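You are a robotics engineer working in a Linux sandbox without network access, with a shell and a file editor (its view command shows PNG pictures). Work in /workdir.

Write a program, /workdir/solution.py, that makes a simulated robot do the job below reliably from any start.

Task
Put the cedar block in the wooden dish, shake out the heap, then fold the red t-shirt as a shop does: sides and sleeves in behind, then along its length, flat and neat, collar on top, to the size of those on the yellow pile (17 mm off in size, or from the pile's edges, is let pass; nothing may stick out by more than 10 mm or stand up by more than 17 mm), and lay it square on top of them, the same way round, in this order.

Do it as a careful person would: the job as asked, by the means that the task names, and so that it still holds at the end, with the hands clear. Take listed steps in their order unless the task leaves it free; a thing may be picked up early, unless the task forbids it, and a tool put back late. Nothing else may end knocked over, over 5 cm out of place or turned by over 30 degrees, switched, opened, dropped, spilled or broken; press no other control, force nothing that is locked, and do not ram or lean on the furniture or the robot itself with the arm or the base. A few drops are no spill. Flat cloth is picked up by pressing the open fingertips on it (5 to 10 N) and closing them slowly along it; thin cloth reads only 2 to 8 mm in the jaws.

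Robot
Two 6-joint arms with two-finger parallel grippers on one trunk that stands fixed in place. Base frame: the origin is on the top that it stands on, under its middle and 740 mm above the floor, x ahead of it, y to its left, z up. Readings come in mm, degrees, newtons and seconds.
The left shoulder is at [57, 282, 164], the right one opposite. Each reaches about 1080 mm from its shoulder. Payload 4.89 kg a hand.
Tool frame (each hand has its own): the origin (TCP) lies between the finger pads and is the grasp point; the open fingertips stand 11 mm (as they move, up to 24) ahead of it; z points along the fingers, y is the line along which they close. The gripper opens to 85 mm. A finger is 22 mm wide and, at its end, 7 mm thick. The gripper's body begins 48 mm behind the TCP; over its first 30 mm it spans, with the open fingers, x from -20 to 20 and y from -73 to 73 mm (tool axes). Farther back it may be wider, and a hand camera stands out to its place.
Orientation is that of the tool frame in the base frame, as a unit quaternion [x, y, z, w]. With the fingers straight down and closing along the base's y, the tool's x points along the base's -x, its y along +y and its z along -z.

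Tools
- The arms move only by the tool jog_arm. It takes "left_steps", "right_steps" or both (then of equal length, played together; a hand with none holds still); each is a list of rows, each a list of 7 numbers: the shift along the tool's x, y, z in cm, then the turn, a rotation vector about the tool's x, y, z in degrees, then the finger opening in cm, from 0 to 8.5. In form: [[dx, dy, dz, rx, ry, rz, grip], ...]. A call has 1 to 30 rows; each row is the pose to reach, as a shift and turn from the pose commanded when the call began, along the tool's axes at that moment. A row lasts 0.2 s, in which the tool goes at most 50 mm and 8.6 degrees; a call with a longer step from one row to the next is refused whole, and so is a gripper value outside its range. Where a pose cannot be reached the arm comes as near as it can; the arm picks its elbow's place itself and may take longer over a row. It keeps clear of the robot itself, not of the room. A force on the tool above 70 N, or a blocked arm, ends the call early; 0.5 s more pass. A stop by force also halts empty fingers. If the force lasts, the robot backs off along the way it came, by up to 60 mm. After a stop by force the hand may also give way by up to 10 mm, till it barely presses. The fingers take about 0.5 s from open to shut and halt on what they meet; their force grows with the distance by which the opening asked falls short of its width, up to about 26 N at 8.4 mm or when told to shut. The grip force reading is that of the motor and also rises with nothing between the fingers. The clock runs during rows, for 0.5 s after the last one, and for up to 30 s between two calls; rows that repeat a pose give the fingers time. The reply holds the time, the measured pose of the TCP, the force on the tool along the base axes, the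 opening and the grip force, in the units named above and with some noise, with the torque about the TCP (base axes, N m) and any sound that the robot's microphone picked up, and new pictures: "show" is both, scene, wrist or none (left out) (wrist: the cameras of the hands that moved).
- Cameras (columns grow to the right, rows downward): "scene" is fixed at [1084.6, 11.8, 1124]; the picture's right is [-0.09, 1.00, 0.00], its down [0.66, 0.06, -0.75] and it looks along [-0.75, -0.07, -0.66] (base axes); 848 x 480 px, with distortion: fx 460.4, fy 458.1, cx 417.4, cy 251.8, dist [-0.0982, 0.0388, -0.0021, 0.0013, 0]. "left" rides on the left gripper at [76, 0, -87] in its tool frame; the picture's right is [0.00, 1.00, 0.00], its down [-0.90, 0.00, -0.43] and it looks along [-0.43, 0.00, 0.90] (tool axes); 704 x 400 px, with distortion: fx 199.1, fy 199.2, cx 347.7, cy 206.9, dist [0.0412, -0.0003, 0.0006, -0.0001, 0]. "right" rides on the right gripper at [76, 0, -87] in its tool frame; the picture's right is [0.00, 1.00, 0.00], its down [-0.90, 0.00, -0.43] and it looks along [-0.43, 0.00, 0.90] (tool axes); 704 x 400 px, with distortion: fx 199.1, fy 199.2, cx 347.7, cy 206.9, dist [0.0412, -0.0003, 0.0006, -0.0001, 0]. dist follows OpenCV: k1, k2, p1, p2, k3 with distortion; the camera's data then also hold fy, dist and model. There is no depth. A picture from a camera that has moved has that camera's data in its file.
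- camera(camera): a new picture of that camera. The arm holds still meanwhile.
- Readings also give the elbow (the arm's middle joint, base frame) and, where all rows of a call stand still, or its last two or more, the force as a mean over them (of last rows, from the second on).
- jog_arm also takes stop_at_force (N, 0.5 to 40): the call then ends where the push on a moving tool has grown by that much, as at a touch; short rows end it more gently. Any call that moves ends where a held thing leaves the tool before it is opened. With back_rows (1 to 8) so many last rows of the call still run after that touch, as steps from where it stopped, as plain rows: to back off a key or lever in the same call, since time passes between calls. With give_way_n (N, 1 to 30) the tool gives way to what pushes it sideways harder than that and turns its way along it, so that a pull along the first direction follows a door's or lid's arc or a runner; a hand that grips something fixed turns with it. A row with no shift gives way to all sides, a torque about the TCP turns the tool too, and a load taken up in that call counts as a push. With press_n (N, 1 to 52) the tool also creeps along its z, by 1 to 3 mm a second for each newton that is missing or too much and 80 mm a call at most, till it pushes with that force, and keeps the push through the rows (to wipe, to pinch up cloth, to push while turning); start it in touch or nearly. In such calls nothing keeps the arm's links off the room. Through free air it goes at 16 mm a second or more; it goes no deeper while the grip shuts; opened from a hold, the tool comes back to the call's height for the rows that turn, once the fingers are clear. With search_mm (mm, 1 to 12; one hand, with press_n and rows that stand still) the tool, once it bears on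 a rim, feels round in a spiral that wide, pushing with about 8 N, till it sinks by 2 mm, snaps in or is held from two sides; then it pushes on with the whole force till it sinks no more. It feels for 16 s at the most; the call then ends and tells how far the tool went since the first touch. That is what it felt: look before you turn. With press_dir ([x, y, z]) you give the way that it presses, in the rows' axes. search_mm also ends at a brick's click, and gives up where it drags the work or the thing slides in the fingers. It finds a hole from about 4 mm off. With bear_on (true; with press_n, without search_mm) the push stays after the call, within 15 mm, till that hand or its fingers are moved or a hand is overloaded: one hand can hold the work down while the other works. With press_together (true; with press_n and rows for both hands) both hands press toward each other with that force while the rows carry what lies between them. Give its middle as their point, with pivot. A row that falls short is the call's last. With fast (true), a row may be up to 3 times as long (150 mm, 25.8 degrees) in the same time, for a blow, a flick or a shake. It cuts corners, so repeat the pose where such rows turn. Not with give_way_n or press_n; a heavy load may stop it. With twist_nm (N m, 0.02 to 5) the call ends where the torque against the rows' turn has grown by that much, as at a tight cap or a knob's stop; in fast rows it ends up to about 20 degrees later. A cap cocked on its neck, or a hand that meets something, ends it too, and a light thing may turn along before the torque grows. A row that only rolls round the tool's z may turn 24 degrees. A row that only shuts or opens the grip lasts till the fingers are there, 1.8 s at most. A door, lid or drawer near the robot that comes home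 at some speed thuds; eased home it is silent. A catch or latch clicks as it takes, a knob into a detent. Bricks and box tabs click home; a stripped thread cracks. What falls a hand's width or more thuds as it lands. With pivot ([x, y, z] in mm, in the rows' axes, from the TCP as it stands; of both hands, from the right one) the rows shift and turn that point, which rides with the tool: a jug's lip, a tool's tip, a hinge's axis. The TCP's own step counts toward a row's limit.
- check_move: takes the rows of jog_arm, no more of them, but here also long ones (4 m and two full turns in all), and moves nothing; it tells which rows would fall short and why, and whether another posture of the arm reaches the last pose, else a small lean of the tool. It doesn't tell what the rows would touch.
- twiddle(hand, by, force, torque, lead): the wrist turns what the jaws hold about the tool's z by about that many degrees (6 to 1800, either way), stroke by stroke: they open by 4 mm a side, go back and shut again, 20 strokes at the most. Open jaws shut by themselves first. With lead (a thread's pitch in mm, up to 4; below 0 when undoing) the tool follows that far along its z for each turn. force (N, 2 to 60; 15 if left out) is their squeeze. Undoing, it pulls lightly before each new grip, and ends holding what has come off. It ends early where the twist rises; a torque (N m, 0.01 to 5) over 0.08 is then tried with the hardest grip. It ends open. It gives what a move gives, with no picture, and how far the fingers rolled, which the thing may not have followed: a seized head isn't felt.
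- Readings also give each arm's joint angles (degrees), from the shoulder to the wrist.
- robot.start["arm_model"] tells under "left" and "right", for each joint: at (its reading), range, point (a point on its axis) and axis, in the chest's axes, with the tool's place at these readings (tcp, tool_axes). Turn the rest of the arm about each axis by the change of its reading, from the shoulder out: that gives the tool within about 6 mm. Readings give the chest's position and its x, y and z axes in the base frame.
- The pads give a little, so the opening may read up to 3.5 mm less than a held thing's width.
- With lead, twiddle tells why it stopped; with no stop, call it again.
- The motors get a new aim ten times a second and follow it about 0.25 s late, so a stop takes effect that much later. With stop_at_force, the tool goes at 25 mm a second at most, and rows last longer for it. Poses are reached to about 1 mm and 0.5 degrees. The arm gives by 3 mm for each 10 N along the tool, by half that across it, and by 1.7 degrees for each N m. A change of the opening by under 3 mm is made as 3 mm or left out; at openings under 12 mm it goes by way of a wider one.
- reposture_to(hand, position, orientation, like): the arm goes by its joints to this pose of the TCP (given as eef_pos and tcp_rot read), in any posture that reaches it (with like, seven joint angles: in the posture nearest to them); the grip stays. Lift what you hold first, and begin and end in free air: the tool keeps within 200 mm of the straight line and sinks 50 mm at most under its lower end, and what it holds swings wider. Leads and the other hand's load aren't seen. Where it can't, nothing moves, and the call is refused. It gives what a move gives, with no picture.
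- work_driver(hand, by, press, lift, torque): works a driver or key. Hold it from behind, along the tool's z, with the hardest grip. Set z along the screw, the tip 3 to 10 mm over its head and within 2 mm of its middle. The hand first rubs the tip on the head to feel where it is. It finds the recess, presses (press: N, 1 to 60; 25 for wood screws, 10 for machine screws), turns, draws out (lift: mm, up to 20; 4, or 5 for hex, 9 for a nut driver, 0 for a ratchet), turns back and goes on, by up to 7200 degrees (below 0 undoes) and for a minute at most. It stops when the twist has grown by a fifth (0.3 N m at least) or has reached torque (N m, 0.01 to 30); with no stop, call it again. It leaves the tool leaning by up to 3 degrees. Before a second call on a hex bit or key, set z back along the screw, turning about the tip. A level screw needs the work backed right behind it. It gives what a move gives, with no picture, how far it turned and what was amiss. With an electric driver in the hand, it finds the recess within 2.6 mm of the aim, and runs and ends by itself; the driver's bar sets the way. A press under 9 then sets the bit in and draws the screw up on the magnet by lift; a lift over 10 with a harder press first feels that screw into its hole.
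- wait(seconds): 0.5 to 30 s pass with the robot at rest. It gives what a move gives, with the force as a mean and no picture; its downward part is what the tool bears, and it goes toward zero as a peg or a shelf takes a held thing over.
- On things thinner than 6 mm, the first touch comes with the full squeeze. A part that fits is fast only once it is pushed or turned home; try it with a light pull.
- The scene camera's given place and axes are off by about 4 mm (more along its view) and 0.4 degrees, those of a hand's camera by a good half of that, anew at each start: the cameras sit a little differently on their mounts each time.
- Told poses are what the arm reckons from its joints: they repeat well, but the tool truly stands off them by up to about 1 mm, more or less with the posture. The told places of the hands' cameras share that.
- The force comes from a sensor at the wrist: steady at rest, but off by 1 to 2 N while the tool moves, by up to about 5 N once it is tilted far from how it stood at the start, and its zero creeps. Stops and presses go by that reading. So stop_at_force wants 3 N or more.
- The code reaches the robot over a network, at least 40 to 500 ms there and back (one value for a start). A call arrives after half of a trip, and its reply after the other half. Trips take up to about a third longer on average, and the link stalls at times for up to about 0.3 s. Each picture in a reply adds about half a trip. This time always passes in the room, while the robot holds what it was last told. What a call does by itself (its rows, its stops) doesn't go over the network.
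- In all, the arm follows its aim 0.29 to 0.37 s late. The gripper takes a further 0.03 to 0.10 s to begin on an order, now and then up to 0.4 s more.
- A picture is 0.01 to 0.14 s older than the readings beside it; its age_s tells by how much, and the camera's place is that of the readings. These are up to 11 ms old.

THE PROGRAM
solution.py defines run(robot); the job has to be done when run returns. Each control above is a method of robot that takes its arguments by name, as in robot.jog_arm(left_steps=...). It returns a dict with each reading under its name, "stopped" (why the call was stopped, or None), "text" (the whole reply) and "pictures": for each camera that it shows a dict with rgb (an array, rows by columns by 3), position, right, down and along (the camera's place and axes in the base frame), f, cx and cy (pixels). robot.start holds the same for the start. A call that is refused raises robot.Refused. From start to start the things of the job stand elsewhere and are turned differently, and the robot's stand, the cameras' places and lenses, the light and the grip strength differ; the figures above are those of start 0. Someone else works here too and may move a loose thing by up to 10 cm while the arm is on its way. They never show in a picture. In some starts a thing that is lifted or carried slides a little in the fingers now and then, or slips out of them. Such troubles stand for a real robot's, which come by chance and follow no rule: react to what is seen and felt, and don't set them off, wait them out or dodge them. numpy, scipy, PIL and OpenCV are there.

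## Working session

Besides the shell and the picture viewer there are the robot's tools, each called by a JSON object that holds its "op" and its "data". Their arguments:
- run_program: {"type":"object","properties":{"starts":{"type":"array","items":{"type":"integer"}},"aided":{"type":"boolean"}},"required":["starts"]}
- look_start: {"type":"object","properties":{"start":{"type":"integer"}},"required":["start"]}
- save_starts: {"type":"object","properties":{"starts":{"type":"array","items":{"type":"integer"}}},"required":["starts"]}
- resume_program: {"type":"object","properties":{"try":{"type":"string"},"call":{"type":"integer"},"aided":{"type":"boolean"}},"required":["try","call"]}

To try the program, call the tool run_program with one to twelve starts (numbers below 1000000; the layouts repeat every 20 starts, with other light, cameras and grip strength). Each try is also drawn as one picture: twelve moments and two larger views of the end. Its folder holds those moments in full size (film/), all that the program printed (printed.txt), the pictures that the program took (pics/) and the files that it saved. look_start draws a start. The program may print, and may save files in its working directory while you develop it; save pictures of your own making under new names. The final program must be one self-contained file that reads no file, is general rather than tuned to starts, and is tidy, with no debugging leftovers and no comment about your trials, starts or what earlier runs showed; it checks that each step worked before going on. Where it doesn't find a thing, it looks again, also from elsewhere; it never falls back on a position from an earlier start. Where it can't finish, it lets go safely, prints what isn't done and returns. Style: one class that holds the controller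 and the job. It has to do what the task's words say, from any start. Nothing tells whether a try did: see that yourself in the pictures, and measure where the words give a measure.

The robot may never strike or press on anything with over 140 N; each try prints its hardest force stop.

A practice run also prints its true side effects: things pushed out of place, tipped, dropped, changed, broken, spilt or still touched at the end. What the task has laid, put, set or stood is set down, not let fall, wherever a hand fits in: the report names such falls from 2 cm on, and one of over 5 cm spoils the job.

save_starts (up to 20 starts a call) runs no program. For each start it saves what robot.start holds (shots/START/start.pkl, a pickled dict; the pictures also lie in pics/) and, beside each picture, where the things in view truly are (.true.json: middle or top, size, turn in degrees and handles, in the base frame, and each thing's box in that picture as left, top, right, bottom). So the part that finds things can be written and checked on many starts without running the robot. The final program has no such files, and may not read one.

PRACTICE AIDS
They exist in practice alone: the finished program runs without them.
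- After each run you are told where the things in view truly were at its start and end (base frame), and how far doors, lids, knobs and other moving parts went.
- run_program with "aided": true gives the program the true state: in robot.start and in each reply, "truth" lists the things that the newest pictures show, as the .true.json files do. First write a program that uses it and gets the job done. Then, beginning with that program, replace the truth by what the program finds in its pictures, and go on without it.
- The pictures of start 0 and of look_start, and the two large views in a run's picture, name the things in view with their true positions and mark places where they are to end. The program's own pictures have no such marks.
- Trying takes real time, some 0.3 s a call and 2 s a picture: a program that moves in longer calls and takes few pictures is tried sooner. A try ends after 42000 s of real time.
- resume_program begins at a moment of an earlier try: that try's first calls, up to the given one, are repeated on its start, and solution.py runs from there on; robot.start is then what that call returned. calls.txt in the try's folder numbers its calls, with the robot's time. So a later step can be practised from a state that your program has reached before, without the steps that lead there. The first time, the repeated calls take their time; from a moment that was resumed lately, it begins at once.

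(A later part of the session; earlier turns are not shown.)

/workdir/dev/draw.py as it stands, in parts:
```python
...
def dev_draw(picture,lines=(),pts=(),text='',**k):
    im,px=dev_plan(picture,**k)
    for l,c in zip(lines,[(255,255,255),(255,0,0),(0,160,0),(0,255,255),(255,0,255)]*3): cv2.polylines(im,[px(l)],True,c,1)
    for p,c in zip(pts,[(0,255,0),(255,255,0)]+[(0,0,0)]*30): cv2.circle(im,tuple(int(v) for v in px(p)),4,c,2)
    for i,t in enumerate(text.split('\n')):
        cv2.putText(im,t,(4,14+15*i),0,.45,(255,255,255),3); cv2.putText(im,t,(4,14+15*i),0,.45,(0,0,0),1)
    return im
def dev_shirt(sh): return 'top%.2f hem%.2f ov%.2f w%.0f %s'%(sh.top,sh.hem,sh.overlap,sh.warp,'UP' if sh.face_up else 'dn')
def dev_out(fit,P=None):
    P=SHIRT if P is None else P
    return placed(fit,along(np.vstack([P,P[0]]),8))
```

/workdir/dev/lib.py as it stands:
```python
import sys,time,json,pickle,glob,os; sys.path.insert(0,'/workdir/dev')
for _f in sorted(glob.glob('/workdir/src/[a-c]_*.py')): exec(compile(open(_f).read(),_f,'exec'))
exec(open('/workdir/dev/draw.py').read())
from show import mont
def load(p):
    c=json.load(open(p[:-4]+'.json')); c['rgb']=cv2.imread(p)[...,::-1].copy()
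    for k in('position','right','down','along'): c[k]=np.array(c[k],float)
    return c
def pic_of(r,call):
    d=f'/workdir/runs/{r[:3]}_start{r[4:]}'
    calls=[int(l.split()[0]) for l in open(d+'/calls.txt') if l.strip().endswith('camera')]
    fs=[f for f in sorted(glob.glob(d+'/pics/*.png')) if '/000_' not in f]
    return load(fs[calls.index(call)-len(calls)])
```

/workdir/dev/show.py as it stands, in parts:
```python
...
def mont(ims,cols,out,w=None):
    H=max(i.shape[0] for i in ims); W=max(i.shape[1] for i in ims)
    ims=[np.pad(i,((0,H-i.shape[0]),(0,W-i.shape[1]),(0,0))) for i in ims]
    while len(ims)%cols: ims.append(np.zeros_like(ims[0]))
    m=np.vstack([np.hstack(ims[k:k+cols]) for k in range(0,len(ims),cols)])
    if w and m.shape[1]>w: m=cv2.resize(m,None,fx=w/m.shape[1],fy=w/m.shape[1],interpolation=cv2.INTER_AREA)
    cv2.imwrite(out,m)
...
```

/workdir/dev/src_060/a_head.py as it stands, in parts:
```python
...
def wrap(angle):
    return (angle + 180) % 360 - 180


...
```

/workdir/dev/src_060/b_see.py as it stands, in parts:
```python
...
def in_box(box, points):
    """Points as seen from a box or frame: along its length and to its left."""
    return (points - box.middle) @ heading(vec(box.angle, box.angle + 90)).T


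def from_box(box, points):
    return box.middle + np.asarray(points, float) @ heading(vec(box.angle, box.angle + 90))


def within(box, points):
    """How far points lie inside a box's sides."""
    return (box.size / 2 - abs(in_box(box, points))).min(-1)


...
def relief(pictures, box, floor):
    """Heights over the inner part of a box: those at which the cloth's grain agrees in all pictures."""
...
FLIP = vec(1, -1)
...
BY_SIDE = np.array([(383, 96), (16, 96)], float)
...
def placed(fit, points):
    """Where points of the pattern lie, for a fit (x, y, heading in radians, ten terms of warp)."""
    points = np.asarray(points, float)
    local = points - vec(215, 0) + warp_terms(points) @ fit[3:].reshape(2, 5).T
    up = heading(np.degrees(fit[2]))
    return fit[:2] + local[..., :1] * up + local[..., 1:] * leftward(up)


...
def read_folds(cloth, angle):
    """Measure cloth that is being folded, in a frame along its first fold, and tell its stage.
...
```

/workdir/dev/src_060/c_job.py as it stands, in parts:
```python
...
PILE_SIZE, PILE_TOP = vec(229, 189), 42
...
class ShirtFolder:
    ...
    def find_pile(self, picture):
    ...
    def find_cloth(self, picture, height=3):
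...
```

```bash
cd /workdir; cat src/c_job.py | sed -n 520,810p
```

```text
        A tip that hung lowest is a true corner of the shirt, so the newer of two ends is liked better.
        """
        corners = np.vstack([tips(shirt.mask), shirt.middle])
        ends = [corners[length(corners - end).argmin()] for end in self.ends]
        if len(ends) == 1:
            far = corners[length(corners - ends[0]).argmax()]
        else:
            far = corners[abs((corners - ends[0]) @ leftward(unit(self.ends[1] - self.ends[0]))).argmax()]
        choices = []
        for age, end in enumerate(ends):
            for inset in (0, 25, 50):
                pair = [inside(shirt.depth, place, 12) for place in (far, end + inset * unit(far - end))]
                bias = 200 * age + 10 * max(220 - length(end - far), 0) + 6 * inset
                for order in (1, -1):
                    stance, cost = self.stance_for(pair[::order])
                    choices.append((cost + bias, stance, order))
        cost, stance, order = min(choices, key=lambda choice: choice[0])
        if cost > 900:
            return self.draw_out(shirt)
        self.pinch(stance)
        self.ends = []
        self.hang(470)
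        half = self.hold()[4] / 2
        deep = np.clip(560 - half, 330, 430)
        self.lay(np.array([(0, half + 20), (deep, 150), (deep, -150), (0, -half - 20)]))
        self.ends = self.ends[::order]

    def relay(self, shirt):
        """Take the shirt by an edge that shows clearly, shake it and lay it anew. Gives that edge, if there was one.

        The face that hangs toward the robot comes to lie underneath. The shirt lies best when it is laid
        by its top without being turned over; a lay by its flank leads up to that, and one by its hem to both.
        """
        choices = []
        for held, known, liking in ((BY_TOP, shirt.top > (0.58 if shirt.overlap > 0.9 else 0.7) and shirt.overlap > 0.72, (0, 140)),
                                    (BY_FLANK, shirt.hem > 0.8 and shirt.overlap > 0.82, (70, 70)),
                                    (BY_HEM, shirt.hem > 0.68 and shirt.overlap > 0.6, (200, 200))):
            for turned in (False, True) if known else ():
                wanted = placed(shirt.fit, held * FLIP if turned else held)
                pair = [inside(shirt.depth, place, 13) for place in wanted]
                astray = length(pair - wanted)[int(held is BY_FLANK):].max()
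                stance, cost = self.stance_for(pair)
                face_up = shirt.face_up != turned
                again = sum(length(pair - end).min() < 70 for end in self.ends) == 2
                cost += liking[turned] + (astray / 12) ** 4 + 150 * (not face_up) + 300 * again
                choices.append((cost, stance, held, face_up))
        cost, stance, held, face_up = min(choices, key=lambda choice: choice[0], default=(np.inf,) * 4)
        if cost > 900:
            return None
        if face_up and held is not BY_HEM:
            next_pair = BY_SIDE * FLIP if held is BY_TOP else BY_TOP
        else:
            next_pair = BY_FLANK if face_up else BY_FLANK * FLIP
        self.pinch(stance)
        if held is BY_FLANK:
            self.hang(470)
        else:
            self.hang(440, np.clip(length(held[0] - held[1]), self.hold()[4] + 6, self.hold()[4] + 25))
        later = [([[next_pair]], np.inf)]
        if held is BY_HEM and face_up != shirt.face_up:
            self.lay(SHIRT, held, later + [([[held, held - (40, 0)]], np.inf)], STROKE)
        else:
            self.lay(SHIRT, held, later)
        return held

    def shake_out(self):
        """Work the cloth until it lies flat and face up; gives the stance for its first fold."""
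        self.ends, held, relays = [], None, 0
        for count in range(20):
            if self.reply["time_s"] > PATIENCE:
                break
            try:
                shirt = self.see_shirt()
                if (held is BY_TOP or count > 11) and shirt.face_up and shirt.flat:
                    stance, cost = self.stance_for(placed(shirt.fit, BY_SIDE * FLIP + ((0, 0), (0, 9))), (0, 20, -20))
                    if cost < 900:
                        return stance
                self.setbacks += count > 5
                held = self.relay(shirt) if relays < 6 else None
                relays = 0 if held is None else relays + 1
                if held is None:
                    (self.open_up if self.ends else self.draw_out)(shirt)
            except RuntimeError as trouble:
                self.recover(trouble)
        raise RuntimeError("the shirt does not come to lie flat")

    # ------------------------------------------------------------------------ folding

    def first_side(self, stance):
        """Lift the shirt along its first fold and lay it face down, with that side hanging in behind."""
        self.pinch({hand: changed(goal, -1) for hand, goal in stance.items()})
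        self.hang(380, self.hold()[4] + 6)
        later = [(either_way([(404, 101), (404, -65)], [(-35, 92), (-35, -68)]), np.inf),
                 (either_way([(306, -216), (16, -128)], [(306, 50), (16, -34)]), np.inf),
                 ([[[(168, 76), (168, -60)]]], 150)]
        laid = self.lay(ONE_SIDE_IN, BY_SIDE, later)
        self.work = frame(from_box(laid, (212, -40)), laid.angle)

    def fold_over(self, work, options, landing, flick=False):
        """Pinch an edge at two places, from its rim up to two feet, and turn it over onto two targets.

        The options are (feet, targets) in the work's frame, the best first. With flick the outer fingers
        dip to scoop up several layers, and the turn is too quick for loose parts to fall out. The fingers
        then stroke the pinched rim flat as they leave.
        """
        choices = []
        for count, option in enumerate(options):
            for order in ([0, 1], [1, 0]):
                feet, targets = from_box(work, option)[:, order]
                way = unit((targets - feet).sum(0))
                twist = wrap(2 * (bearing(way) + 90 - line_of(feet))) / 2
                stance, cost = self.stance_for(feet - way * 14, (twist,), -1.5 * flick, lean=-5 * flick * way, drift=10 * way)
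                cost += best_stances(targets[None], 8, self.edge, (twist,), (0, 22, -22, 44, -44))[1][0]
                choices.append((cost + 400 * bool(count), stance, way, targets, vec(*landing)[order]))
        _, stance, way, targets, landing = min(choices, key=lambda choice: choice[0])
        self.pinch(stance, way)
        arcs = {}
        for hand, target, height in zip(HANDS, targets, landing):
            start = self.at[hand]
            chord = target - start[:2]
            top = max(0.37 * length(chord), 28)
            arcs[hand] = [pose(start[:2] + chord * (1 - np.cos(np.pi * share)) / 2,
                               top * np.sin(np.pi * share) ** (1 + flick) + height * share ** 0.5,
                               start[3], 0, start[4:6] * (1 - share)) for share in np.linspace(0, 1, 19)[1:]]
        paths, room = self.plan(arcs)
        paths = {hand: np.vstack([path[::-3 if flick else -1][::-1], path[-1]]) for hand, path in paths.items()}
        self.play(paths, room, fast=flick)
        self.check_grip()
        self.release(STROKE, way)

    def second_side(self, work):
        """Turn the other side and its sleeve in, by the hem's corner and the cuff's tip."""
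        points = in_box(work, work.outline)
        fold = work.size[1] / 2
        hem = np.median([span(work, 0, fold - v)[0] for v in range(30, 210, 15)])
        side = np.median([span(work, 1, hem + u)[0] for u in range(15, 65, 8)])
        cuff = points[(points @ vec(0.1, -1)).argmax()]
        feet = np.array([(hem + 16, side + 22), cuff + (0, 32)])
        targets = feet * FLIP + 2 * np.outer((max(fold - 175, side + 50), fold - 190), (0, 1))
        self.work = frame(from_box(work, (0, fold - 91)), work.angle)
        self.fold_over(work, [(feet, targets)], (9, 12))

    def collar_down(self, work):
        """Turn the upper half over onto the lower one, which brings the front and the collar on top."""
        low, high = (np.median([span(work, 1, u).mean() for u in stations])
                     for stations in ((-190, -175, -150), (130, 150, 170)))
        fold = work.size[0] / 2 - FOLDED_LENGTH
        options = []
        for sides in ((76, -76), (52, -80), (80, -52)):
            feet = np.array([(span(work, 0, high + 76 * np.sign(v))[1] - 27, high + v) for v in sides])
            options.append((feet, feet * -FLIP + (2 * fold, low - high - 2)))
        self.work = frame(from_box(work, (fold - FOLDED_LENGTH / 2 - 15, 0)), work.angle)
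        self.fold_over(work, options, (16, 16), flick=True)

    # ------------------------------------------------------------------------ stacking

    def tow(self, work, goal):
        """Pull the packet by the middle of its fold toward a place where two hands can take it."""
        place = from_box(work, (span(work, 0, 0)[1] - 11, 0))
        way = goal - place
        choices = [self.one_hand_stance(hand, place[None], 1, vec(work.angle + turn), 30) + (hand,)
                   for hand, turn in (("right", -90), ("left", -90), ("left", -270))]
        stances, _, hand = min(choices, key=lambda choice: choice[1][0])
        self.pinch({hand: stances[0]}, -heading(work.angle))
        turn = np.clip(wrap(bearing(way) - work.angle), -45, 45) * min(length(way) / 200, 1)
        self.work = frame(goal - 100 * heading(work.angle + turn), work.angle + turn)
        start = self.at[hand]
        self.move({hand: [pose(start[:2] + way * share, 14, start[3] + turn * share) for share in (0.1, 1)]}, 22)
        self.check_grip()
        self.release(OFF_FOLD, heading(self.work.angle))

    def stack(self, work):
        """Take the packet by its fold and draw it up onto the pile."""
        clear = within(self.pile, work.outline).max() < -15
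        if clear:
            self.see_pile()
        goal = frame(self.pile.middle, self.pile.angle + 180)
        pair = np.array([(span(work, 0, v)[1] - 11, v) for v in (68, -68)])
        stance, cost = self.stance_for(from_box(work, pair), (0,), opening=30, drift=-10 * heading(work.angle))
        end = frame(from_box(goal, pair.mean(0) - (8, 0)), goal.angle)
        if cost > 900:
            if not clear:
                raise RuntimeError("the folded shirt cannot be taken where it lies")
            return self.tow(work, np.maximum(from_box(end, (-170, -215)), (320, -np.inf)))
        self.pinch(stance, -heading(work.angle))
        start = self.hold()
        line = start[3] + wrap(goal.angle - work.angle)
        first = np.r_[in_box(end, start[:2]), start[2], start[3] - line]
        routes = list(self.routes(first)) or [np.vstack([first + (10, 0, 60, 0), ONTO_PILE[2:]])]
        routes = [[np.r_[from_box(end, stop[:2]), stop[2], line + stop[3], start[4]] for stop in route] for route in routes]
        stops = max(routes, key=lambda stops: min(self.plan(self.carried(stops), 20)[1], 2))
        try:
            self.carry(stops, 20)
        finally:
            self.work = frame(self.hold()[:2] - 103 * heading(self.hold()[3] - 90), self.hold()[3] - 90)
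        self.release(OFF_FOLD, heading(goal.angle))

    @staticmethod
    def routes(start):
        """The hands' ways from a start onto the pile, as seen from their end: (along, to the left, height, turn).

        The packet's tail passes behind the pile, as far back as may be, and is in line before it climbs.
        The hands are at their highest then, so that it does not drag the top shirt along.
        """
        for back, turn in ((300, 35), (285, 22), (260, 30), (245, 22), (225, 30), (205, 35)):
            swing = np.array([(-back, -150, 105, turn + 25), (-back, -30, 105, turn),
                              (5 - back, 22, 105, turn / 3), (-58 - 0.7 * back, 22, 120, -4)])
            swing[:, :2] += 165 * heading(swing[:, 3])
            if start[1] > swing[0, 1] - 60:
                swing = swing[swing[:, 1].argmax():]
            if start[1] < swing[0, 1] - 60:
                shares = np.minimum(vec(45, 110) / length(swing[0, :2] - start[:2]), (0.4, 0.8))
                lifted = start + np.outer(shares, swing[0] - start)
                lifted[:, 2] = 45, 85
                yield np.vstack([lifted, swing, ONTO_PILE[ONTO_PILE[:, 0] > swing[-1, 0] + 10]])

    def pat(self, work):
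        """Pat the packet flat with the fingertips, from its middle out to its two side folds."""
        edge = work.size[1] / 2 - 15
        places = [(u, v) for k, v in enumerate((-22, -48, -edge, 40, edge)) for u in (-62, -16, 30, 76)[::(-1) ** k]]
        spots = [pose(place, PILE_TOP + 6, wrap(work.angle) - 90, 18) for place in from_box(work, places)]
        self.travel({"left": changed(spots[0], 42), "right": ASIDE["right"]})
        self.move({"left": [changed(spot, rise) for spot in spots for rise in (42, 8, 0, 0, 42)]})

    def check_packet(self, leeway):
        """The packet has to be of the pile's size, lie square on it with its fold at the right end, and flat."""
        work = self.see_work()
        points = in_box(self.pile, work.outline)
        off_edges = abs(np.array([points.max(0), -points.min(0)]) - PILE_SIZE / 2).max()
        sticking_out = -within(work, work.outline).min()
        if work.stage != "packet" or abs(work.size - PILE_SIZE).max() > leeway or sticking_out > leeway - 5:
            raise RuntimeError("the shirt has lost its shape")
        colour, seen, table = self.on_table(self.picture("left"), PILE_TOP)
        beside = -within(work, GRID)
        showing = patches((yellowness(colour) > 0.19) & seen & table & (beside > leeway) & (beside < 40), 400)
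        if off_edges > leeway + 1 or showing or abs(wrap(work.angle - self.pile.angle - 180)) > 6:
            raise RuntimeError("the shirt does not lie square on the pile")
        pictures = [self.look("left", work.middle + shift, 190) for shift in ((-70, -55), (-70, 55), (-10, 0))]
        heights = relief(pictures, work, PILE_TOP)
        if np.percentile(heights, 98) > np.median(heights) + leeway:
            raise RuntimeError("the shirt does not lie flat")

    def fold_and_stack(self):
        """Go by what the cloth looks like, step by step, until it lies on the pile."""
        self.first_side(self.shake_out())
        steps = {"one side in": self.second_side, "strip": self.collar_down, "packet": self.stack}
        for _ in range(10):
            work = self.see_work()
            if work.stage is None:
                break
            if work.stage == "packet" and length(work.middle - self.pile.middle) < 40:
                return self.pat(work)
            try:
                steps[work.stage](work)
            except RuntimeError as trouble:
                self.recover(trouble)
        raise RuntimeError("a fold did not come out neatly")

    # ------------------------------------------------------------------------ the whole job

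    def do_shirt(self):
        for leeway in (13, 14, 15, 15, 16):
            try:
                self.fold_and_stack()
                return self.check_packet(leeway)
            except RuntimeError as trouble:
                self.recover(trouble)
        raise RuntimeError("the shirt does not come to lie neatly")

    def run(self):
        to_do = ["the block is not in the dish", "the shirt is not folded and on the pile"]
        try:
            self.survey()
            self.clear_pile()
            to_do.pop(0)
            self.see_pile()
            self.do_shirt()
            to_do = ["the block is no longer in the dish"]
            if not self.see_block_in_dish():
                self.clear_pile()
            to_do = []
        except RuntimeError as trouble:
            self.recover(trouble)
        with suppress(RuntimeError):
            self.travel(PARKED)
        print("not done: " + "; ".join(to_do) if to_do else "done")
```

```bash
cd /workdir; cat src/b_see.py; cat dev/draw.py; cat dev/show.py; ls runs/060_start200 runs/060_start200/film; ls runs/060_start200/pics | tail; cat runs/060_start200/printed.txt; tail -20 runs/060_start200/calls.txt
```

```text
# ---------------------------------------------------------------------------- the pictures

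CELL = 2.0
CORNER = vec(-200, -780)
GRID = np.stack(np.meshgrid(np.arange(CORNER[0], 780, CELL), np.arange(CORNER[1], 560, CELL), indexing="ij"), -1)


def project(picture, places, height):
    """A picture's log colours at a grid of places on a level plane, and how far down in it they lie."""
    rays = np.dstack([places, np.full(places.shape[:2], float(height))]) - picture["position"]
    depth = np.maximum(rays @ picture["along"], 1e-3)
    x, y = rays @ picture["right"] / depth, rays @ picture["down"] / depth
    k1, k2, p1, p2, k3 = picture["dist"]
    r2 = np.minimum(x * x + y * y, 6)
    gain = 1 + k1 * r2 + k2 * r2 ** 2 + k3 * r2 ** 3
    column = picture["cx"] + picture["f"] * (x * gain + 2 * p1 * x * y + p2 * (r2 + 2 * x * x))
    row = picture["cy"] + picture["fy"] * (y * gain + p1 * (r2 + 2 * y * y) + 2 * p2 * x * y)
    rgb = np.asarray(picture["rgb"])
    seen = (r2 < 6) & (column > 2) & (column < rgb.shape[1] - 3) & (row > 3) & (row < 0.75 * rgb.shape[0])
    column, row = (np.where(seen, a, -9).astype(np.float32) for a in (column, row))
    return np.log(cv2.remap(rgb, column, row, cv2.INTER_LINEAR).astype(np.float32) + 6), row / rgb.shape[0]


def plan_view(picture, height):
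    """A picture as seen from straight above on a level plane.

    Gives redness, yellowness and brightness, each relative to the bare top, and where it saw.
    """
    logs, row = project(picture, GRID, height)
    colour = np.dstack([logs[..., 0] - logs[..., 1], logs[..., 1] - logs[..., 2], logs.mean(-1)])
    wood = colour[(row > 0) & (GRID[..., 0] < 650) & (abs(GRID[..., 1] + 100) < 550)]
    wood = wood[wood[:, 2] > np.percentile(wood[:, 2], 90) - 0.45]
    colour -= np.median(wood, 0)
    fingers = (row > 0.54) & (colour[..., 2] < -1.0) & (colour[..., 0] < 0.1)
    return colour, (row > 0) & ~fingers


def cells(points):
    return (np.asarray(points, float) - CORNER) / CELL


def sample(field, points):
    return ndimage.map_coordinates(field.astype(np.float32, copy=False), np.moveaxis(cells(points), -1, 0),
                                   order=1, mode="nearest")


def painted(outline):
    image = np.zeros(GRID.shape[:2], np.uint8)
    cv2.fillPoly(image, [np.round(cells(outline)[:, ::-1] * 8).astype(np.int32)], 1, shift=3)
    return image > 0


def depth_in(mask):
    """Distance from the mask's border: positive inside, negative outside."""
    inside, outside = (cv2.distanceTransform(m.astype(np.uint8), cv2.DIST_L2, 5) for m in (mask, ~mask))
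    return np.where(mask, inside - 0.5, 0.5 - np.minimum(outside, 999)) * CELL


def patches(mask, least_area):
    """The connected parts of a mask with their holes filled, largest first."""
    mask = cv2.morphologyEx(mask.astype(np.uint8), cv2.MORPH_OPEN, np.ones((3, 3), np.uint8))
    count, labels, stats, _ = cv2.connectedComponentsWithStats(mask, connectivity=4)
    order = sorted(range(1, count), key=lambda k: -stats[k, cv2.CC_STAT_AREA])
    return [painted(border(labels == k)) for k in order if stats[k, cv2.CC_STAT_AREA] * CELL ** 2 >= least_area]


def border(mask):
    """The mask's outline, running anticlockwise."""
    contours = cv2.findContours(mask.astype(np.uint8), cv2.RETR_EXTERNAL, cv2.CHAIN_APPROX_NONE)[0]
    points = CORNER + max(contours, key=len)[:, 0, ::-1] * CELL
    return points if cv2.contourArea(points.astype(np.float32), True) > 0 else points[::-1]


def tips(mask):
    """The places where the mask's outline turns outward sharply."""
    outline = ndimage.gaussian_filter1d(border(mask), 2, axis=0, mode="wrap")
    turn = wrap(bearing(np.roll(outline, -13, 0) - outline) - bearing(outline - np.roll(outline, 13, 0)))
    return outline[(turn > 30) & (turn == ndimage.maximum_filter1d(turn, 25, mode="wrap"))]


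def inside(depth, place, margin):
    """The point nearest to a place that lies so far inside the mask."""
    points = GRID[depth >= min(margin, depth.max())]
    return points[length(points - place).argmin()]


def is_red(colour):
    return (colour[..., 0] > 0.30) & (colour[..., 1] < 0.05 + 0.25 * colour[..., 0])


def yellowness(colour):
    return colour @ vec(-2, 1, 0.15)


def rectangle(mask):
    """The box round a mask: its middle, the bearing of its long side and its size."""
    middle, (a, b), angle = cv2.minAreaRect(border(mask).astype(np.float32))
    return SimpleNamespace(middle=vec(*middle), angle=angle if a > b else angle + 90, mask=mask,
                           size=vec(max(a, b), min(a, b)) + CELL)


def frame(middle, angle):
    return SimpleNamespace(middle=middle, angle=angle)


def in_box(box, points):
    """Points as seen from a box or frame: along its length and to its left."""
    return (points - box.middle) @ heading(vec(box.angle, box.angle + 90)).T


def from_box(box, points):
    return box.middle + np.asarray(points, float) @ heading(vec(box.angle, box.angle + 90))


def within(box, points):
    """How far points lie inside a box's sides."""
    return (box.size / 2 - abs(in_box(box, points))).min(-1)


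def best_box(likeness, levels, seen, size, slack):
    """A well-filled box of about the given size, wholly in view, at the first level of likeness that gives one."""
    for level in levels:
        boxes = [rectangle(patch) for patch in patches((likeness > level) & seen, 0.4 * size.prod())]
        boxes = [box for box in boxes if (abs(box.size - size) < slack).all() and in_view(box.mask, seen)
                 and box.mask.sum() * CELL ** 2 > 0.75 * box.size.prod()]
        if boxes:
            return min(boxes, key=lambda box: length(box.size - size))
    return None


def in_view(mask, seen):
    return (ndimage.binary_dilation(mask, iterations=3) & ~mask & ~seen).sum() < 40


def front_edge(first, second):
    """The top ends where two views from different places no longer agree on its plane."""
    band = (GRID[0, :, 1] > -400) & (GRID[0, :, 1] < -20)
    grains, both = [], True
    for picture in (first, second):
        colour, seen = plan_view(picture, 0)
        grain = ndimage.gaussian_filter(colour[..., 2], (1, 3)) - ndimage.gaussian_filter(colour[..., 2], (4, 12))
        grains.append(grain[:, band])
        both = both & ndimage.binary_erosion(seen, iterations=6)[:, band]
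    a, b = (g * both - (g * both).mean(1, keepdims=True) for g in grains)
    agreement = 2 * (a * b).sum(1) / ((a * a + b * b).sum(1) + 1e-9)
    usable = (GRID[:, 0, 0] > 330) & (both.mean(1) > 0.4)
    return GRID[np.argmax(np.cumsum((agreement - 0.6) * usable)), 0, 0]


def relief(pictures, box, floor):
    """Heights over the inner part of a box: those at which the cloth's grain agrees in all pictures."""
    places = from_box(box, np.stack(np.meshgrid(*(np.arange(-half, half, 1.5) for half in box.size / 2)), -1))
    heights, agreement = floor + np.arange(0, 70, 2), []
    for height in heights:
        images = np.array([project(picture, places, height)[0].mean(-1) for picture in pictures])
        grains = ndimage.gaussian_filter(images, (0, 0.7, 0.7)) - ndimage.gaussian_filter(images, (0, 3, 3))
        grains /= np.sqrt(ndimage.gaussian_filter(grains ** 2, (0, 3, 3))) + 1e-3
        agreement.append(ndimage.gaussian_filter(grains.mean(0) ** 2, 6))
    return ndimage.median_filter(heights[np.argmax(agreement, 0)], 7)[within(box, places) > 22]


# ---------------------------------------------------------------------------- the shirt's pattern

# Half of the flat shirt, as (up from the hem, out from the middle).
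HEM, ARMPIT, CUFF_LOW, CUFF_TIP, SHOULDER_SEAM = vec(0, 148), vec(256, 148), vec(248, 184), vec(318, 241), vec(390, 136)
NECKLINE = np.array([(405, 94), (416, 64), (434, 51), (425, 0)], float)
MOTIF = vec(290, 0)
FLIP = vec(1, -1)


def both_halves(points):
    return np.vstack([points, points[::-1] * FLIP])


SHIRT = both_halves(np.vstack([HEM, ARMPIT, CUFF_LOW, CUFF_TIP, SHOULDER_SEAM, NECKLINE]))
TRUNK = both_halves(np.vstack([HEM, ARMPIT, SHOULDER_SEAM, NECKLINE]))
TOP_EDGE = both_halves(along(np.vstack([SHOULDER_SEAM, NECKLINE]), 10))
HEM_EDGE = both_halves(along(np.vstack([vec(0, 0), HEM, vec(235, 148)]), 10))
TRUNK_EDGE = np.vstack([TOP_EDGE, HEM_EDGE])
COLLAR_TIPS = both_halves(NECKLINE[2:3])
# Where it is held by its top, its hem or its flank, as the left and the right hand lay it down.
BY_TOP = np.array([(384, -118), (384, 118)], float)
BY_HEM = np.array([(14, 134), (14, -134)], float)
BY_FLANK = np.array([(335, 190), (14, 134)], float)
# The line of the first fold, and the outline that it leaves.
BY_SIDE = np.array([(383, 96), (16, 96)], float)
ONE_SIDE_IN = np.vstack([vec(0, 96), vec(404, 96), SHIRT[7:]])
# Cloth that was hung by one point, as (out from that point, across).
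ROPE = both_halves(np.array([(-20, 40), (200, 120), (440, 60)], float))


def warp_terms(points):
    u, v = (points[..., 0] - 215) / 200, points[..., 1] / 200
    return np.stack([u, v, u * v, u * u, v * v], -1)


def placed(fit, points):
    """Where points of the pattern lie, for a fit (x, y, heading in radians, ten terms of warp)."""
    points = np.asarray(points, float)
    local = points - vec(215, 0) + warp_terms(points) @ fit[3:].reshape(2, 5).T
    up = heading(np.degrees(fit[2]))
    return fit[:2] + local[..., :1] * up + local[..., 1:] * leftward(up)


def fit_edge(depth, edge, fit, give=1.0):
    """Slide, turn and slightly warp a part of the pattern's outline onto the border of a mask."""
    terms, fit = warp_terms(edge), fit.copy()
    for reach, stiffness in ((30, 120), (20, 40), (20, 20), (12, 8), (12, 4), (8, 2.4), (8, 1.6), (6, 1.2), (6, 1.2)):
        points = placed(fit, edge)
        miss = sample(depth, points)
        normal = np.stack([sample(depth, points + d) - sample(depth, points - d) for d in 3 * np.eye(2)], -1) / 6
        up = heading(np.degrees(fit[2]))
        jacobian = np.column_stack([normal, (normal * leftward(points - fit[:2])).sum(1) / 200,
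                                    terms * (normal @ up)[:, None], terms * (normal @ leftward(up))[:, None]])
        weight = 1 / (1 + (miss / reach) ** 2)
        hold = np.r_[np.full(3, 0.01), np.full(10, stiffness / give)]
        step = np.linalg.solve(jacobian.T @ (jacobian * weight[:, None]) + np.diag(hold),
                               -jacobian.T @ (weight * miss) - hold * np.r_[0, 0, 0, fit[3:]])
        step[2] /= 200
        fit += step
    return fit


def match(depth, points, slack=8):
    return np.exp(-(sample(depth, points) / slack) ** 2).mean(-1)


def rigid(place, angle):
    return np.r_[place, np.radians(angle), np.zeros(10)]


def seeds(depth, outline, edge, anchor, count=5):
    """Unwarped fits that put one point of the pattern on the outline and best match an edge."""
    angles = np.arange(0, 360, 6)
    up = heading(angles)[:, None]
    points = np.vstack([edge[::2], vec(215, 0)]) - anchor
    points = outline[:, None, None] + points[:, :1] * up + points[:, 1:] * leftward(up)
    score = match(depth, points[:, :, :-1], 14) * (sample(depth, points[:, :, -1]) > -40)
    score *= score == ndimage.maximum_filter(score, 7, mode="wrap")
    best = zip(*np.unravel_index(np.argsort(-score, None)[:count], score.shape))
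    return [rigid(points[i, k, -1], angles[k]) for i, k in best]


def read_shirt(colour, mask):
    """Fit the pattern to the cloth, and tell how well its top and its hem match and which face is up."""
    depth, outline = depth_in(mask), border(mask)[::5]
    starts = [fit for edge, anchor in ((HEM_EDGE, vec(0, 0)), (TRUNK_EDGE, vec(0, 0)), (TRUNK_EDGE, NECKLINE[-1]))
              for fit in seeds(depth, outline, edge, anchor)]
    motif = (colour[..., 1] - colour[..., 0] > 0.1) & (depth > 6)
    readings = []
    for start in starts:
        fit = fit_edge(depth, TRUNK_EDGE, start)
        whole = painted(placed(fit, along(np.vstack([SHIRT, SHIRT[0]]), 25)))
        shirt = SimpleNamespace(mask=mask, depth=depth, fit=fit, face_up=motif.sum() * CELL ** 2 > 500,
                                top=match(depth, placed(fit, TOP_EDGE)), hem=match(depth, placed(fit, HEM_EDGE)),
                                overlap=(whole & mask).sum() / (whole | mask).sum(), warp=length(fit[3:]))
        collar_out = length(placed(fit, COLLAR_TIPS) - placed(fit, COLLAR_TIPS * (0, 1))).min() > 415
        shirt.flat = collar_out and shirt.top > 0.6 and shirt.hem > 0.88 and shirt.overlap > 0.88 and shirt.warp < 26
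        astray = length(GRID[motif].mean(0) - placed(fit, MOTIF)) if shirt.face_up else 0
        shirt.score = shirt.top / 2 + shirt.hem + shirt.overlap - shirt.warp / 200 - min(max(astray - 30, 0) / 150, 0.5)
        readings.append(shirt)
    return max(readings, key=lambda shirt: shirt.score)


def span(work, axis, at):
    """The two ends of the folded cloth along one axis of its frame, at a place on the other."""
    points = in_box(work, work.outline)
    apart = abs(points[:, 1 - axis] - at)
    crossing = points[apart < apart.min() + 3, axis]
    return vec(crossing.min() - 1, crossing.max() + 1)


def read_folds(cloth, angle):
    """Measure cloth that is being folded, in a frame along its first fold, and tell its stage.

    The angle is a rough bearing of that fold, from the hem toward the collar.
    """
    work = frame(cloth.middle, angle)
    work.outline = border(cloth.mask)
    for _ in range(4):
        ahead = in_box(work, work.outline)[:, 0]
        stations = np.linspace(ahead.min() + 35, ahead.max() - 35, 24)
        right, left = np.array([span(work, 1, station) for station in stations]).T
        widths = left - right
        straight = left if widths.max() > 230 else (left + right) / 2
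        work.angle += np.degrees(np.arctan2(np.median(straight[12:] - straight[:12]), stations[12] - stations[0]))
    work.size = vec(np.ptp(ahead) + CELL, np.median(widths))
    work.middle = from_box(work, ((ahead.min() + ahead.max()) / 2, np.median(left) - work.size[1] / 2))
    narrow = 140 < widths.min() and 165 < widths[10:-2].min() and widths.max() < 209
    if np.ptp(left) > 24:
        work.stage = None
    elif 206 < work.size[0] < 252:
        work.stage = "packet" if narrow and cloth.face_up else None
    elif 410 < work.size[0] < 458 and not cloth.face_up:
        sleeve_out = 212 < widths[:11].min() and widths[:11].max() < 269 and 295 < widths.max() < 355
        work.stage = "strip" if narrow else "one side in" if sleeve_out else None
    else:
        work.stage = None
    return work
def dev_plan(picture,height=3,box=(-100,720,-560,420),s=2.):
    G=np.stack(np.meshgrid(np.arange(box[0],box[1],s),np.arange(box[2],box[3],s),indexing='ij'),-1)
    rays=np.dstack([G,np.full(G.shape[:2],float(height))])-picture['position']; d=np.maximum(rays@picture['along'],1e-3)
    x,y=rays@picture['right']/d,rays@picture['down']/d; k1,k2,p1,p2,k3=picture['dist']; r2=np.minimum(x*x+y*y,6); g=1+k1*r2+k2*r2**2
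    c=picture['cx']+picture['f']*(x*g+2*p1*x*y+p2*(r2+2*x*x)); r=picture['cy']+picture['fy']*(y*g+p1*(r2+2*y*y)+2*p2*x*y)
    im=np.ascontiguousarray(cv2.remap(np.asarray(picture['rgb']),c.astype(np.float32),r.astype(np.float32),cv2.INTER_CUBIC)[...,::-1])
    px=lambda p:np.round((np.asarray(p,float)[...,:2]-[box[0],box[2]])[...,::-1]/s).astype(np.int32)
    return im,px
def dev_draw(picture,lines=(),pts=(),text='',**k):
    im,px=dev_plan(picture,**k)
    for l,c in zip(lines,[(255,255,255),(255,0,0),(0,160,0),(0,255,255),(255,0,255)]*3): cv2.polylines(im,[px(l)],True,c,1)
    for p,c in zip(pts,[(0,255,0),(255,255,0)]+[(0,0,0)]*30): cv2.circle(im,tuple(int(v) for v in px(p)),4,c,2)
    for i,t in enumerate(text.split('\n')):
        cv2.putText(im,t,(4,14+15*i),0,.45,(255,255,255),3); cv2.putText(im,t,(4,14+15*i),0,.45,(0,0,0),1)
    return im
def dev_shirt(sh): return 'top%.2f hem%.2f ov%.2f w%.0f %s'%(sh.top,sh.hem,sh.overlap,sh.warp,'UP' if sh.face_up else 'dn')
def dev_out(fit,P=None):
    P=SHIRT if P is None else P
    return placed(fit,along(np.vstack([P,P[0]]),8))
import sys,cv2,numpy as np,glob
# show.py out cols files...
def mont(ims,cols,out,w=None):
    H=max(i.shape[0] for i in ims); W=max(i.shape[1] for i in ims)
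    ims=[np.pad(i,((0,H-i.shape[0]),(0,W-i.shape[1]),(0,0))) for i in ims]
    while len(ims)%cols: ims.append(np.zeros_like(ims[0]))
    m=np.vstack([np.hstack(ims[k:k+cols]) for k in range(0,len(ims),cols)])
    if w and m.shape[1]>w: m=cv2.resize(m,None,fx=w/m.shape[1],fy=w/m.shape[1],interpolation=cv2.INTER_AREA)
    cv2.imwrite(out,m)
if __name__=='__main__':
    ims=[]
    for f in sys.argv[2:]:
        im=cv2.imread(f); cv2.putText(im,f.split('/')[-2].split('_')[-1] if '/v' in f else f.split('/')[-1][:-4],(5,im.shape[0]-6),0,.5,(255,0,0),2); ims.append(im)
    mont(ims,int(sys.argv[1]),'/workdir/pics/o.png',1700)
runs/060_start200:
calls.txt
film
film.png
pics
printed.txt
solution.py

runs/060_start200/film:
00_0s.png
01_21s.png
02_46s.png
03_71s.png
04_93s.png
05_119s.png
06_164s.png
07_206s.png
08_255s.png
09_305s.png
10_384s.png
11_443s.png
174_left.json
174_left.png
176_left.json
176_left.png
178_left.json
178_left.png
180_right.json
180_right.png
181_right.json
181_right.png
setback: stopped in row 4 (right hand): the held thing left the tool; the commanded pose is now the measured one
done
128 396.6 s camera
129 400.6 s jog_arm
130 406.2 s jog_arm
131 411.8 s jog_arm
132 417.4 s jog_arm
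133 422.8 s jog_arm
134 428.1 s jog_arm
135 431.9 s jog_arm
136 432.1 s camera
137 432.4 s camera
138 434.1 s jog_arm
139 434.2 s camera
140 435.7 s jog_arm
141 435.8 s camera
142 438.0 s jog_arm
143 438.1 s camera
144 441.1 s jog_arm
145 441.2 s camera
146 441.5 s camera
147 443.4 s jog_arm
```

```bash
cd /workdir; cat > dev/endchk.py <<'EOF'
import sys
exec(open('/workdir/dev/lib.py').read())
ims=[]
for d in sys.argv[1:]:
    fs=sorted(glob.glob(d+'/pics/*_left.png'),key=lambda f:int(os.path.basename(f).split('_')[0]))
    S=ShirtFolder.__new__(ShirtFolder); S.edge=650
    pile=None
    for f in fs[::-1][5:]:
        try: pile=S.find_pile(load(f))
        except Exception as e: pile=None
        if pile is not None: break
    p=load(fs[-5]); rel=[load(f) for f in fs[-3:]]
    cloth=S.find_cloth(p,PILE_TOP+10); w=read_folds(cloth,pile.angle+180)
    pts=in_box(pile,w.outline); off=np.array([pts.max(0),-pts.min(0)])-PILE_SIZE/2
    h=relief(rel,w,PILE_TOP)
    t='%s size %.0fx%.0f off %s'%(d.split('start')[-1],*w.size,np.round(off.ravel()).astype(int))
    t2='out %.0f ang %.1f h med %.0f p98 %.0f max %.0f'%(-within(w,w.outline).min(),wrap(w.angle-pile.angle-180),np.median(h),np.percentile(h,98),h.max())
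    print(t,t2,w.stage,'pile',np.round(pile.middle),round(pile.angle))
    m=pile.middle
    box=lambda b,s:from_box(b,np.array([(1,1),(1,-1),(-1,-1),(-1,1)])*s/2)
    ims.append(dev_draw(p,[box(pile,PILE_SIZE)],text=t+'\n'+t2,height=50,box=(m[0]-165,m[0]+165,m[1]-165,m[1]+165),s=.8))
mont(ims,4,'/workdir/pics/o.png',1700)
EOF
python3 dev/endchk.py runs/060_start*
```

```text
200 size 227x185 off [ 1 11 -4 -9] out 4 ang 0.1 h med 60 p98 72 max 110 packet pile [471. 260.] 171
201 size 233x189 off [ 7  6 -4 -2] out 1 ang -0.1 h med 60 p98 68 max 102 packet pile [413. 152.] 186
203 size 235x193 off [10  3 -6  9] out 5 ang -0.1 h med 68 p98 74 max 102 packet pile [463. 271.] 191
206 size 228x192 off [-6 -4  4 13] out 4 ang -3.5 h med 54 p98 64 max 110 packet pile [298. 210.] 214
208 size 224x201 off [ 1  5 -7  6] out 0 ang 0.6 h med 62 p98 68 max 104 packet pile [448. 220.] 149
210 size 231x196 off [ 7  5 -7  5] out 2 ang -2.1 h med 62 p98 70 max 102 packet pile [303. 320.] 202
211 size 235x200 off [10  2 -6 10] out 0 ang -0.1 h med 60 p98 72 max 72 packet pile [446. 253.] 182
214 size 233x196 off [-3  3  3  8] out 2 ang -1.0 h med 60 p98 68 max 68 packet pile [313. 278.] 173
215 size 234x189 off [ 4 -5 -2 11] out 4 ang -2.7 h med 62 p98 72 max 74 packet pile [331. 200.] 189
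216 size 237x191 off [ 4 -1  2  9] out 2 ang -3.3 h med 60 p98 68 max 70 packet pile [420. 296.] 180
218 size 223x190 off [ 0 -1 -9 12] out 5 ang -2.7 h med 62 p98 72 max 110 packet pile [437. 301.] 209
219 size 228x194 off [ 3 -1 -6 12] out 4 ang -0.7 h med 60 p98 68 max 70 packet pile [397. 114.] 187
```

View /workdir/pics/o.png

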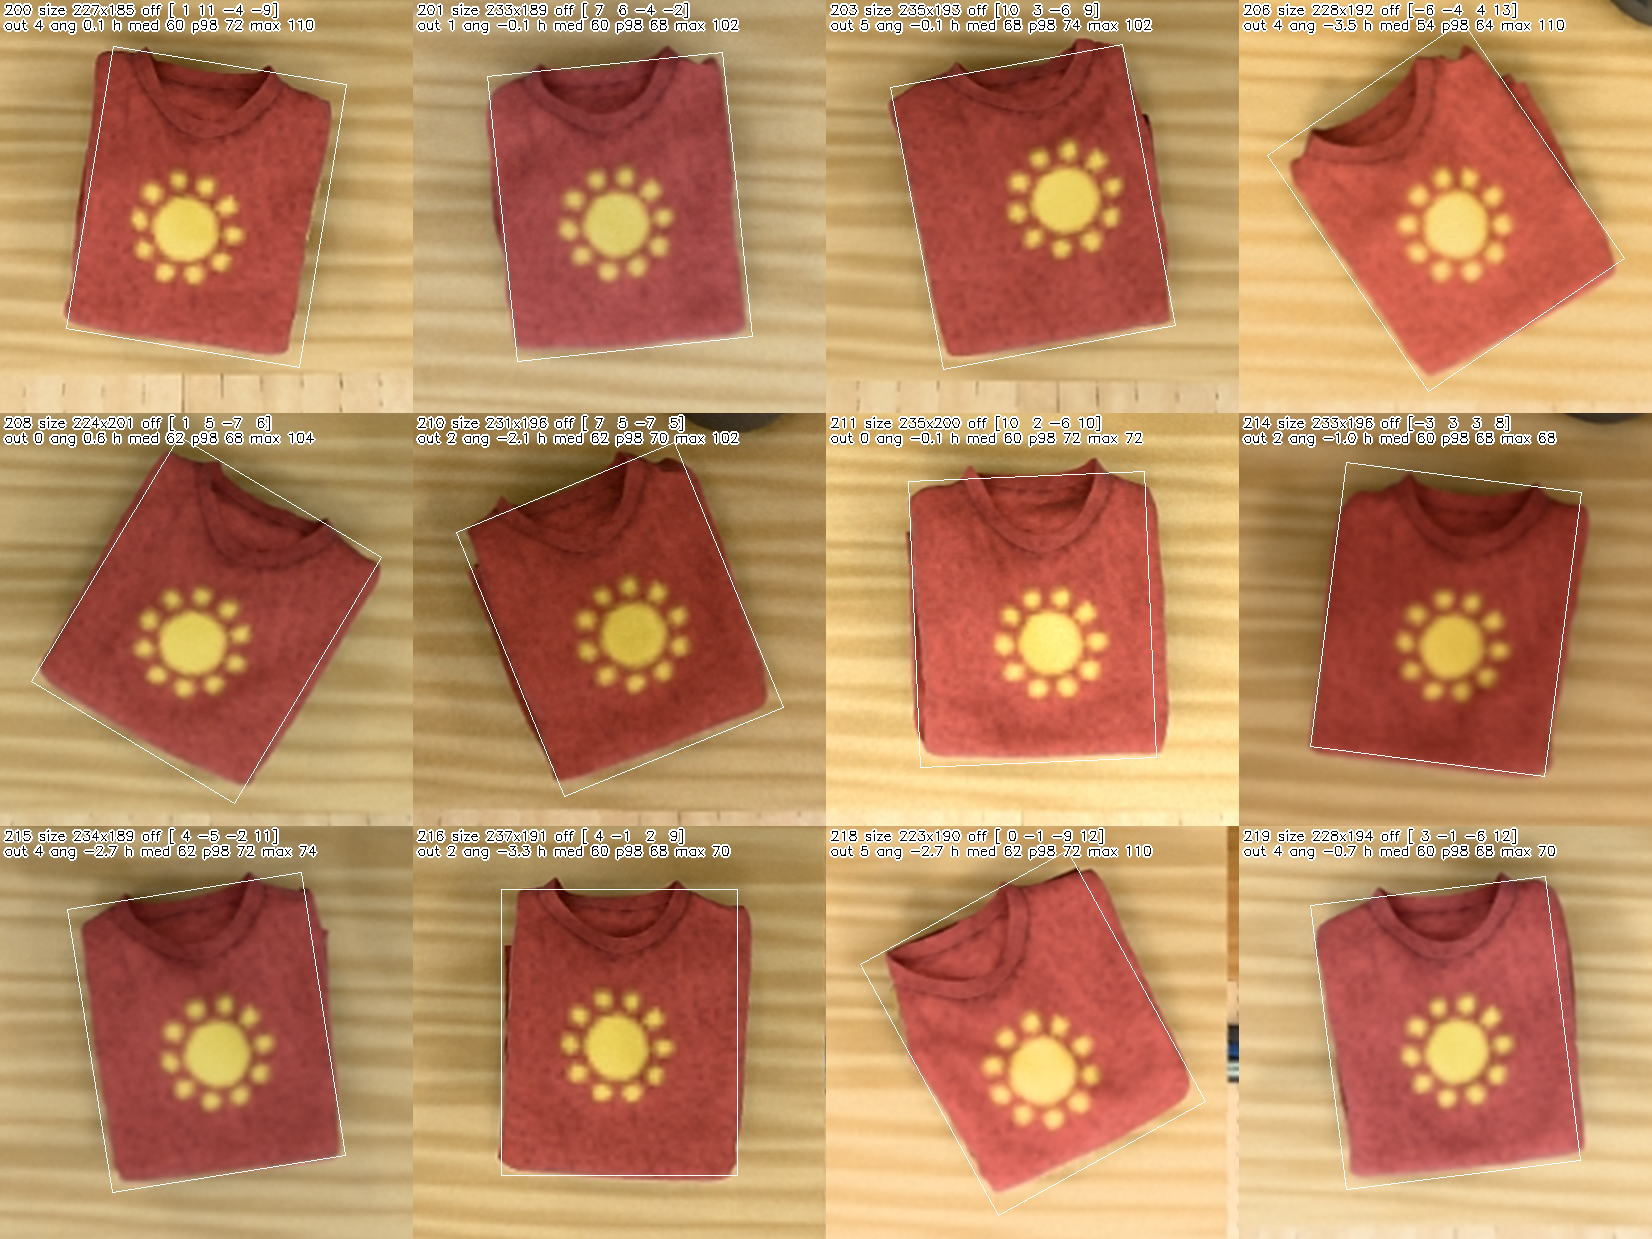

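View /workdir/runs/060_start218/film.png

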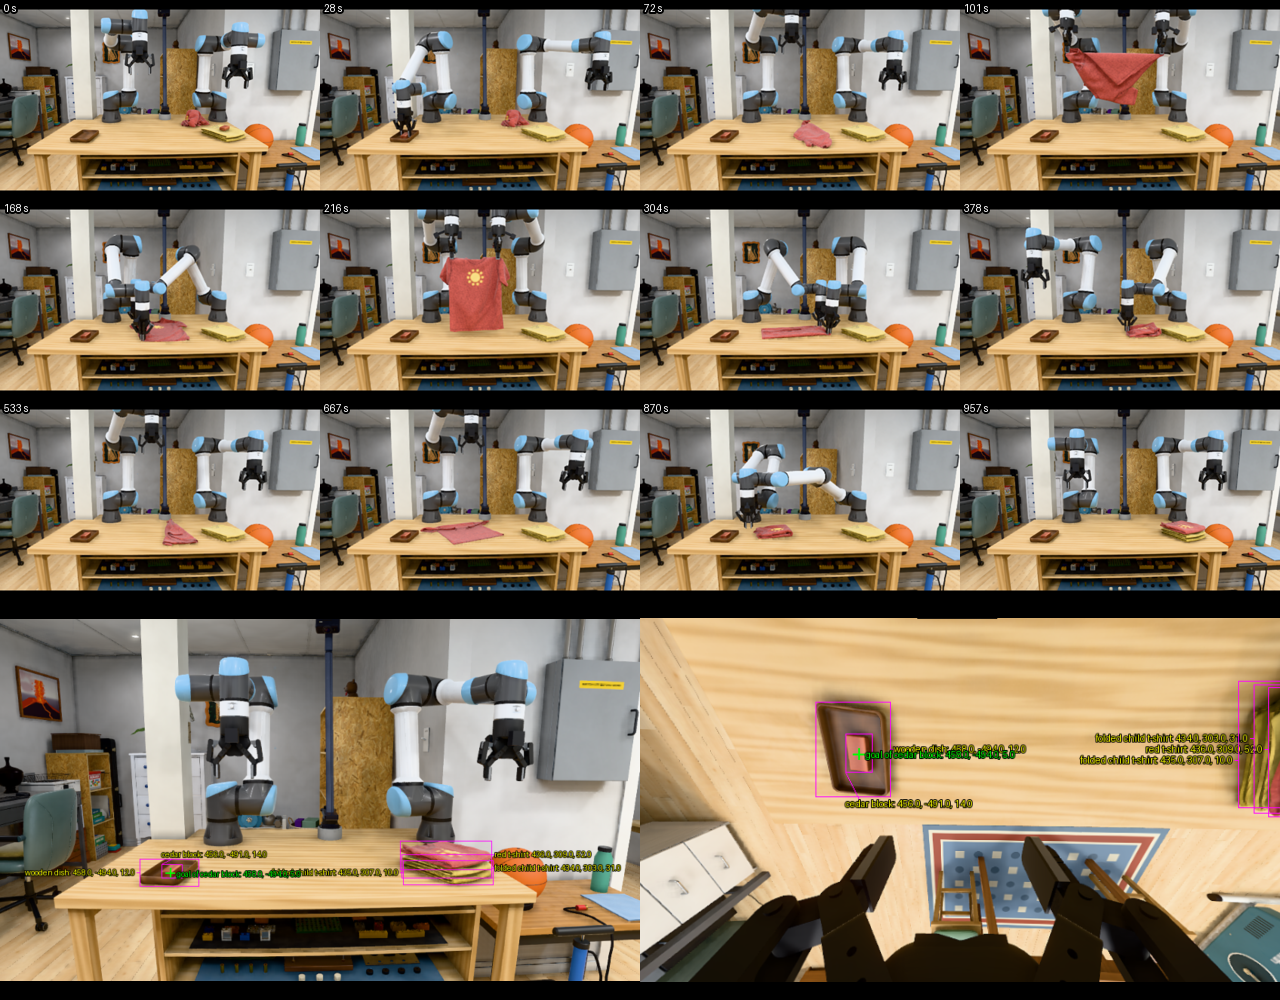

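```bash
cd /workdir; for d in runs/060_start*; do echo == $d; cat $d/printed.txt | sort | uniq -c; done; python3 -c "
import cv2
print(cv2.imread('/workdir/runs/060_start218/film.png').shape)"
```

```text
== runs/060_start200
      1 done
      1 setback: stopped in row 4 (right hand): the held thing left the tool; the commanded pose is now the measured one
== runs/060_start201
      1 done
== runs/060_start203
      1 done
      1 setback: stopped in row 14 (left hand): the held thing left the tool; the commanded pose is now the measured one
      1 setback: the cloth is not in the left hand
      2 setback: the shirt does not lie square on the pile
== runs/060_start206
      1 done
== runs/060_start208
      1 done
== runs/060_start210
      1 done
== runs/060_start211
      1 done
      1 setback: the cloth is not in the right hand
== runs/060_start214
      1 done
== runs/060_start215
      1 done
== runs/060_start216
      1 done
      2 setback: a fold did not come out neatly
      1 setback: stopped in row 4 (left hand): the held thing left the tool; the commanded pose is now the measured one
      1 setback: the cloth is not in the left hand
      1 setback: the shirt does not come to lie flat
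      1 setback: the shirt does not lie square on the pile
== runs/060_start218
      1 done
      1 setback: a fold did not come out neatly
      1 setback: stopped in row 21 (left hand): the held thing left the tool; the commanded pose is now the measured one
      2 setback: the cloth is not in the left hand
      7 setback: the folded shirt cannot be taken where it lies
== runs/060_start219
      1 done
(1000, 1280, 3)
```

```bash
cd /workdir; cat > dev/seq.py <<'EOF'
import sys
exec(open('/workdir/dev/lib.py').read())
# the last fold sequence of each run: flat, one side in, strip, packet
ims=[]
for d in sys.argv[1:]:
    fs=sorted(glob.glob(d+'/pics/*_right.png'),key=lambda f:int(os.path.basename(f).split('_')[0]))
    S=ShirtFolder.__new__(ShirtFolder); S.edge=650
    P=[load(f) for f in fs[-12:]]
    k=max(i for i,p in enumerate(P) if p['position'][2]>540)
    for j,p in enumerate(P[k:k+4]):
        c=S.find_cloth(p,3 if j==0 else 7); m=c.middle
        if j==0: ims.append(dev_draw(p,[dev_out(c.fit)],placed(c.fit,BY_SIDE*FLIP+((0,0),(0,9))),text=d[-3:]+' '+dev_shirt(c),height=3,box=(m[0]-300,m[0]+300,m[1]-300,m[1]+300),s=1.43))
        else: ims.append(dev_draw(p,height=7,box=(m[0]-300,m[0]+300,m[1]-300,m[1]+300),s=1.43))
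mont(ims,4,'/workdir/pics/o.png',1700)
EOF
python3 dev/seq.py runs/060_start218 runs/060_start206 runs/060_start203 runs/060_start208
```

```text
(no output)
```

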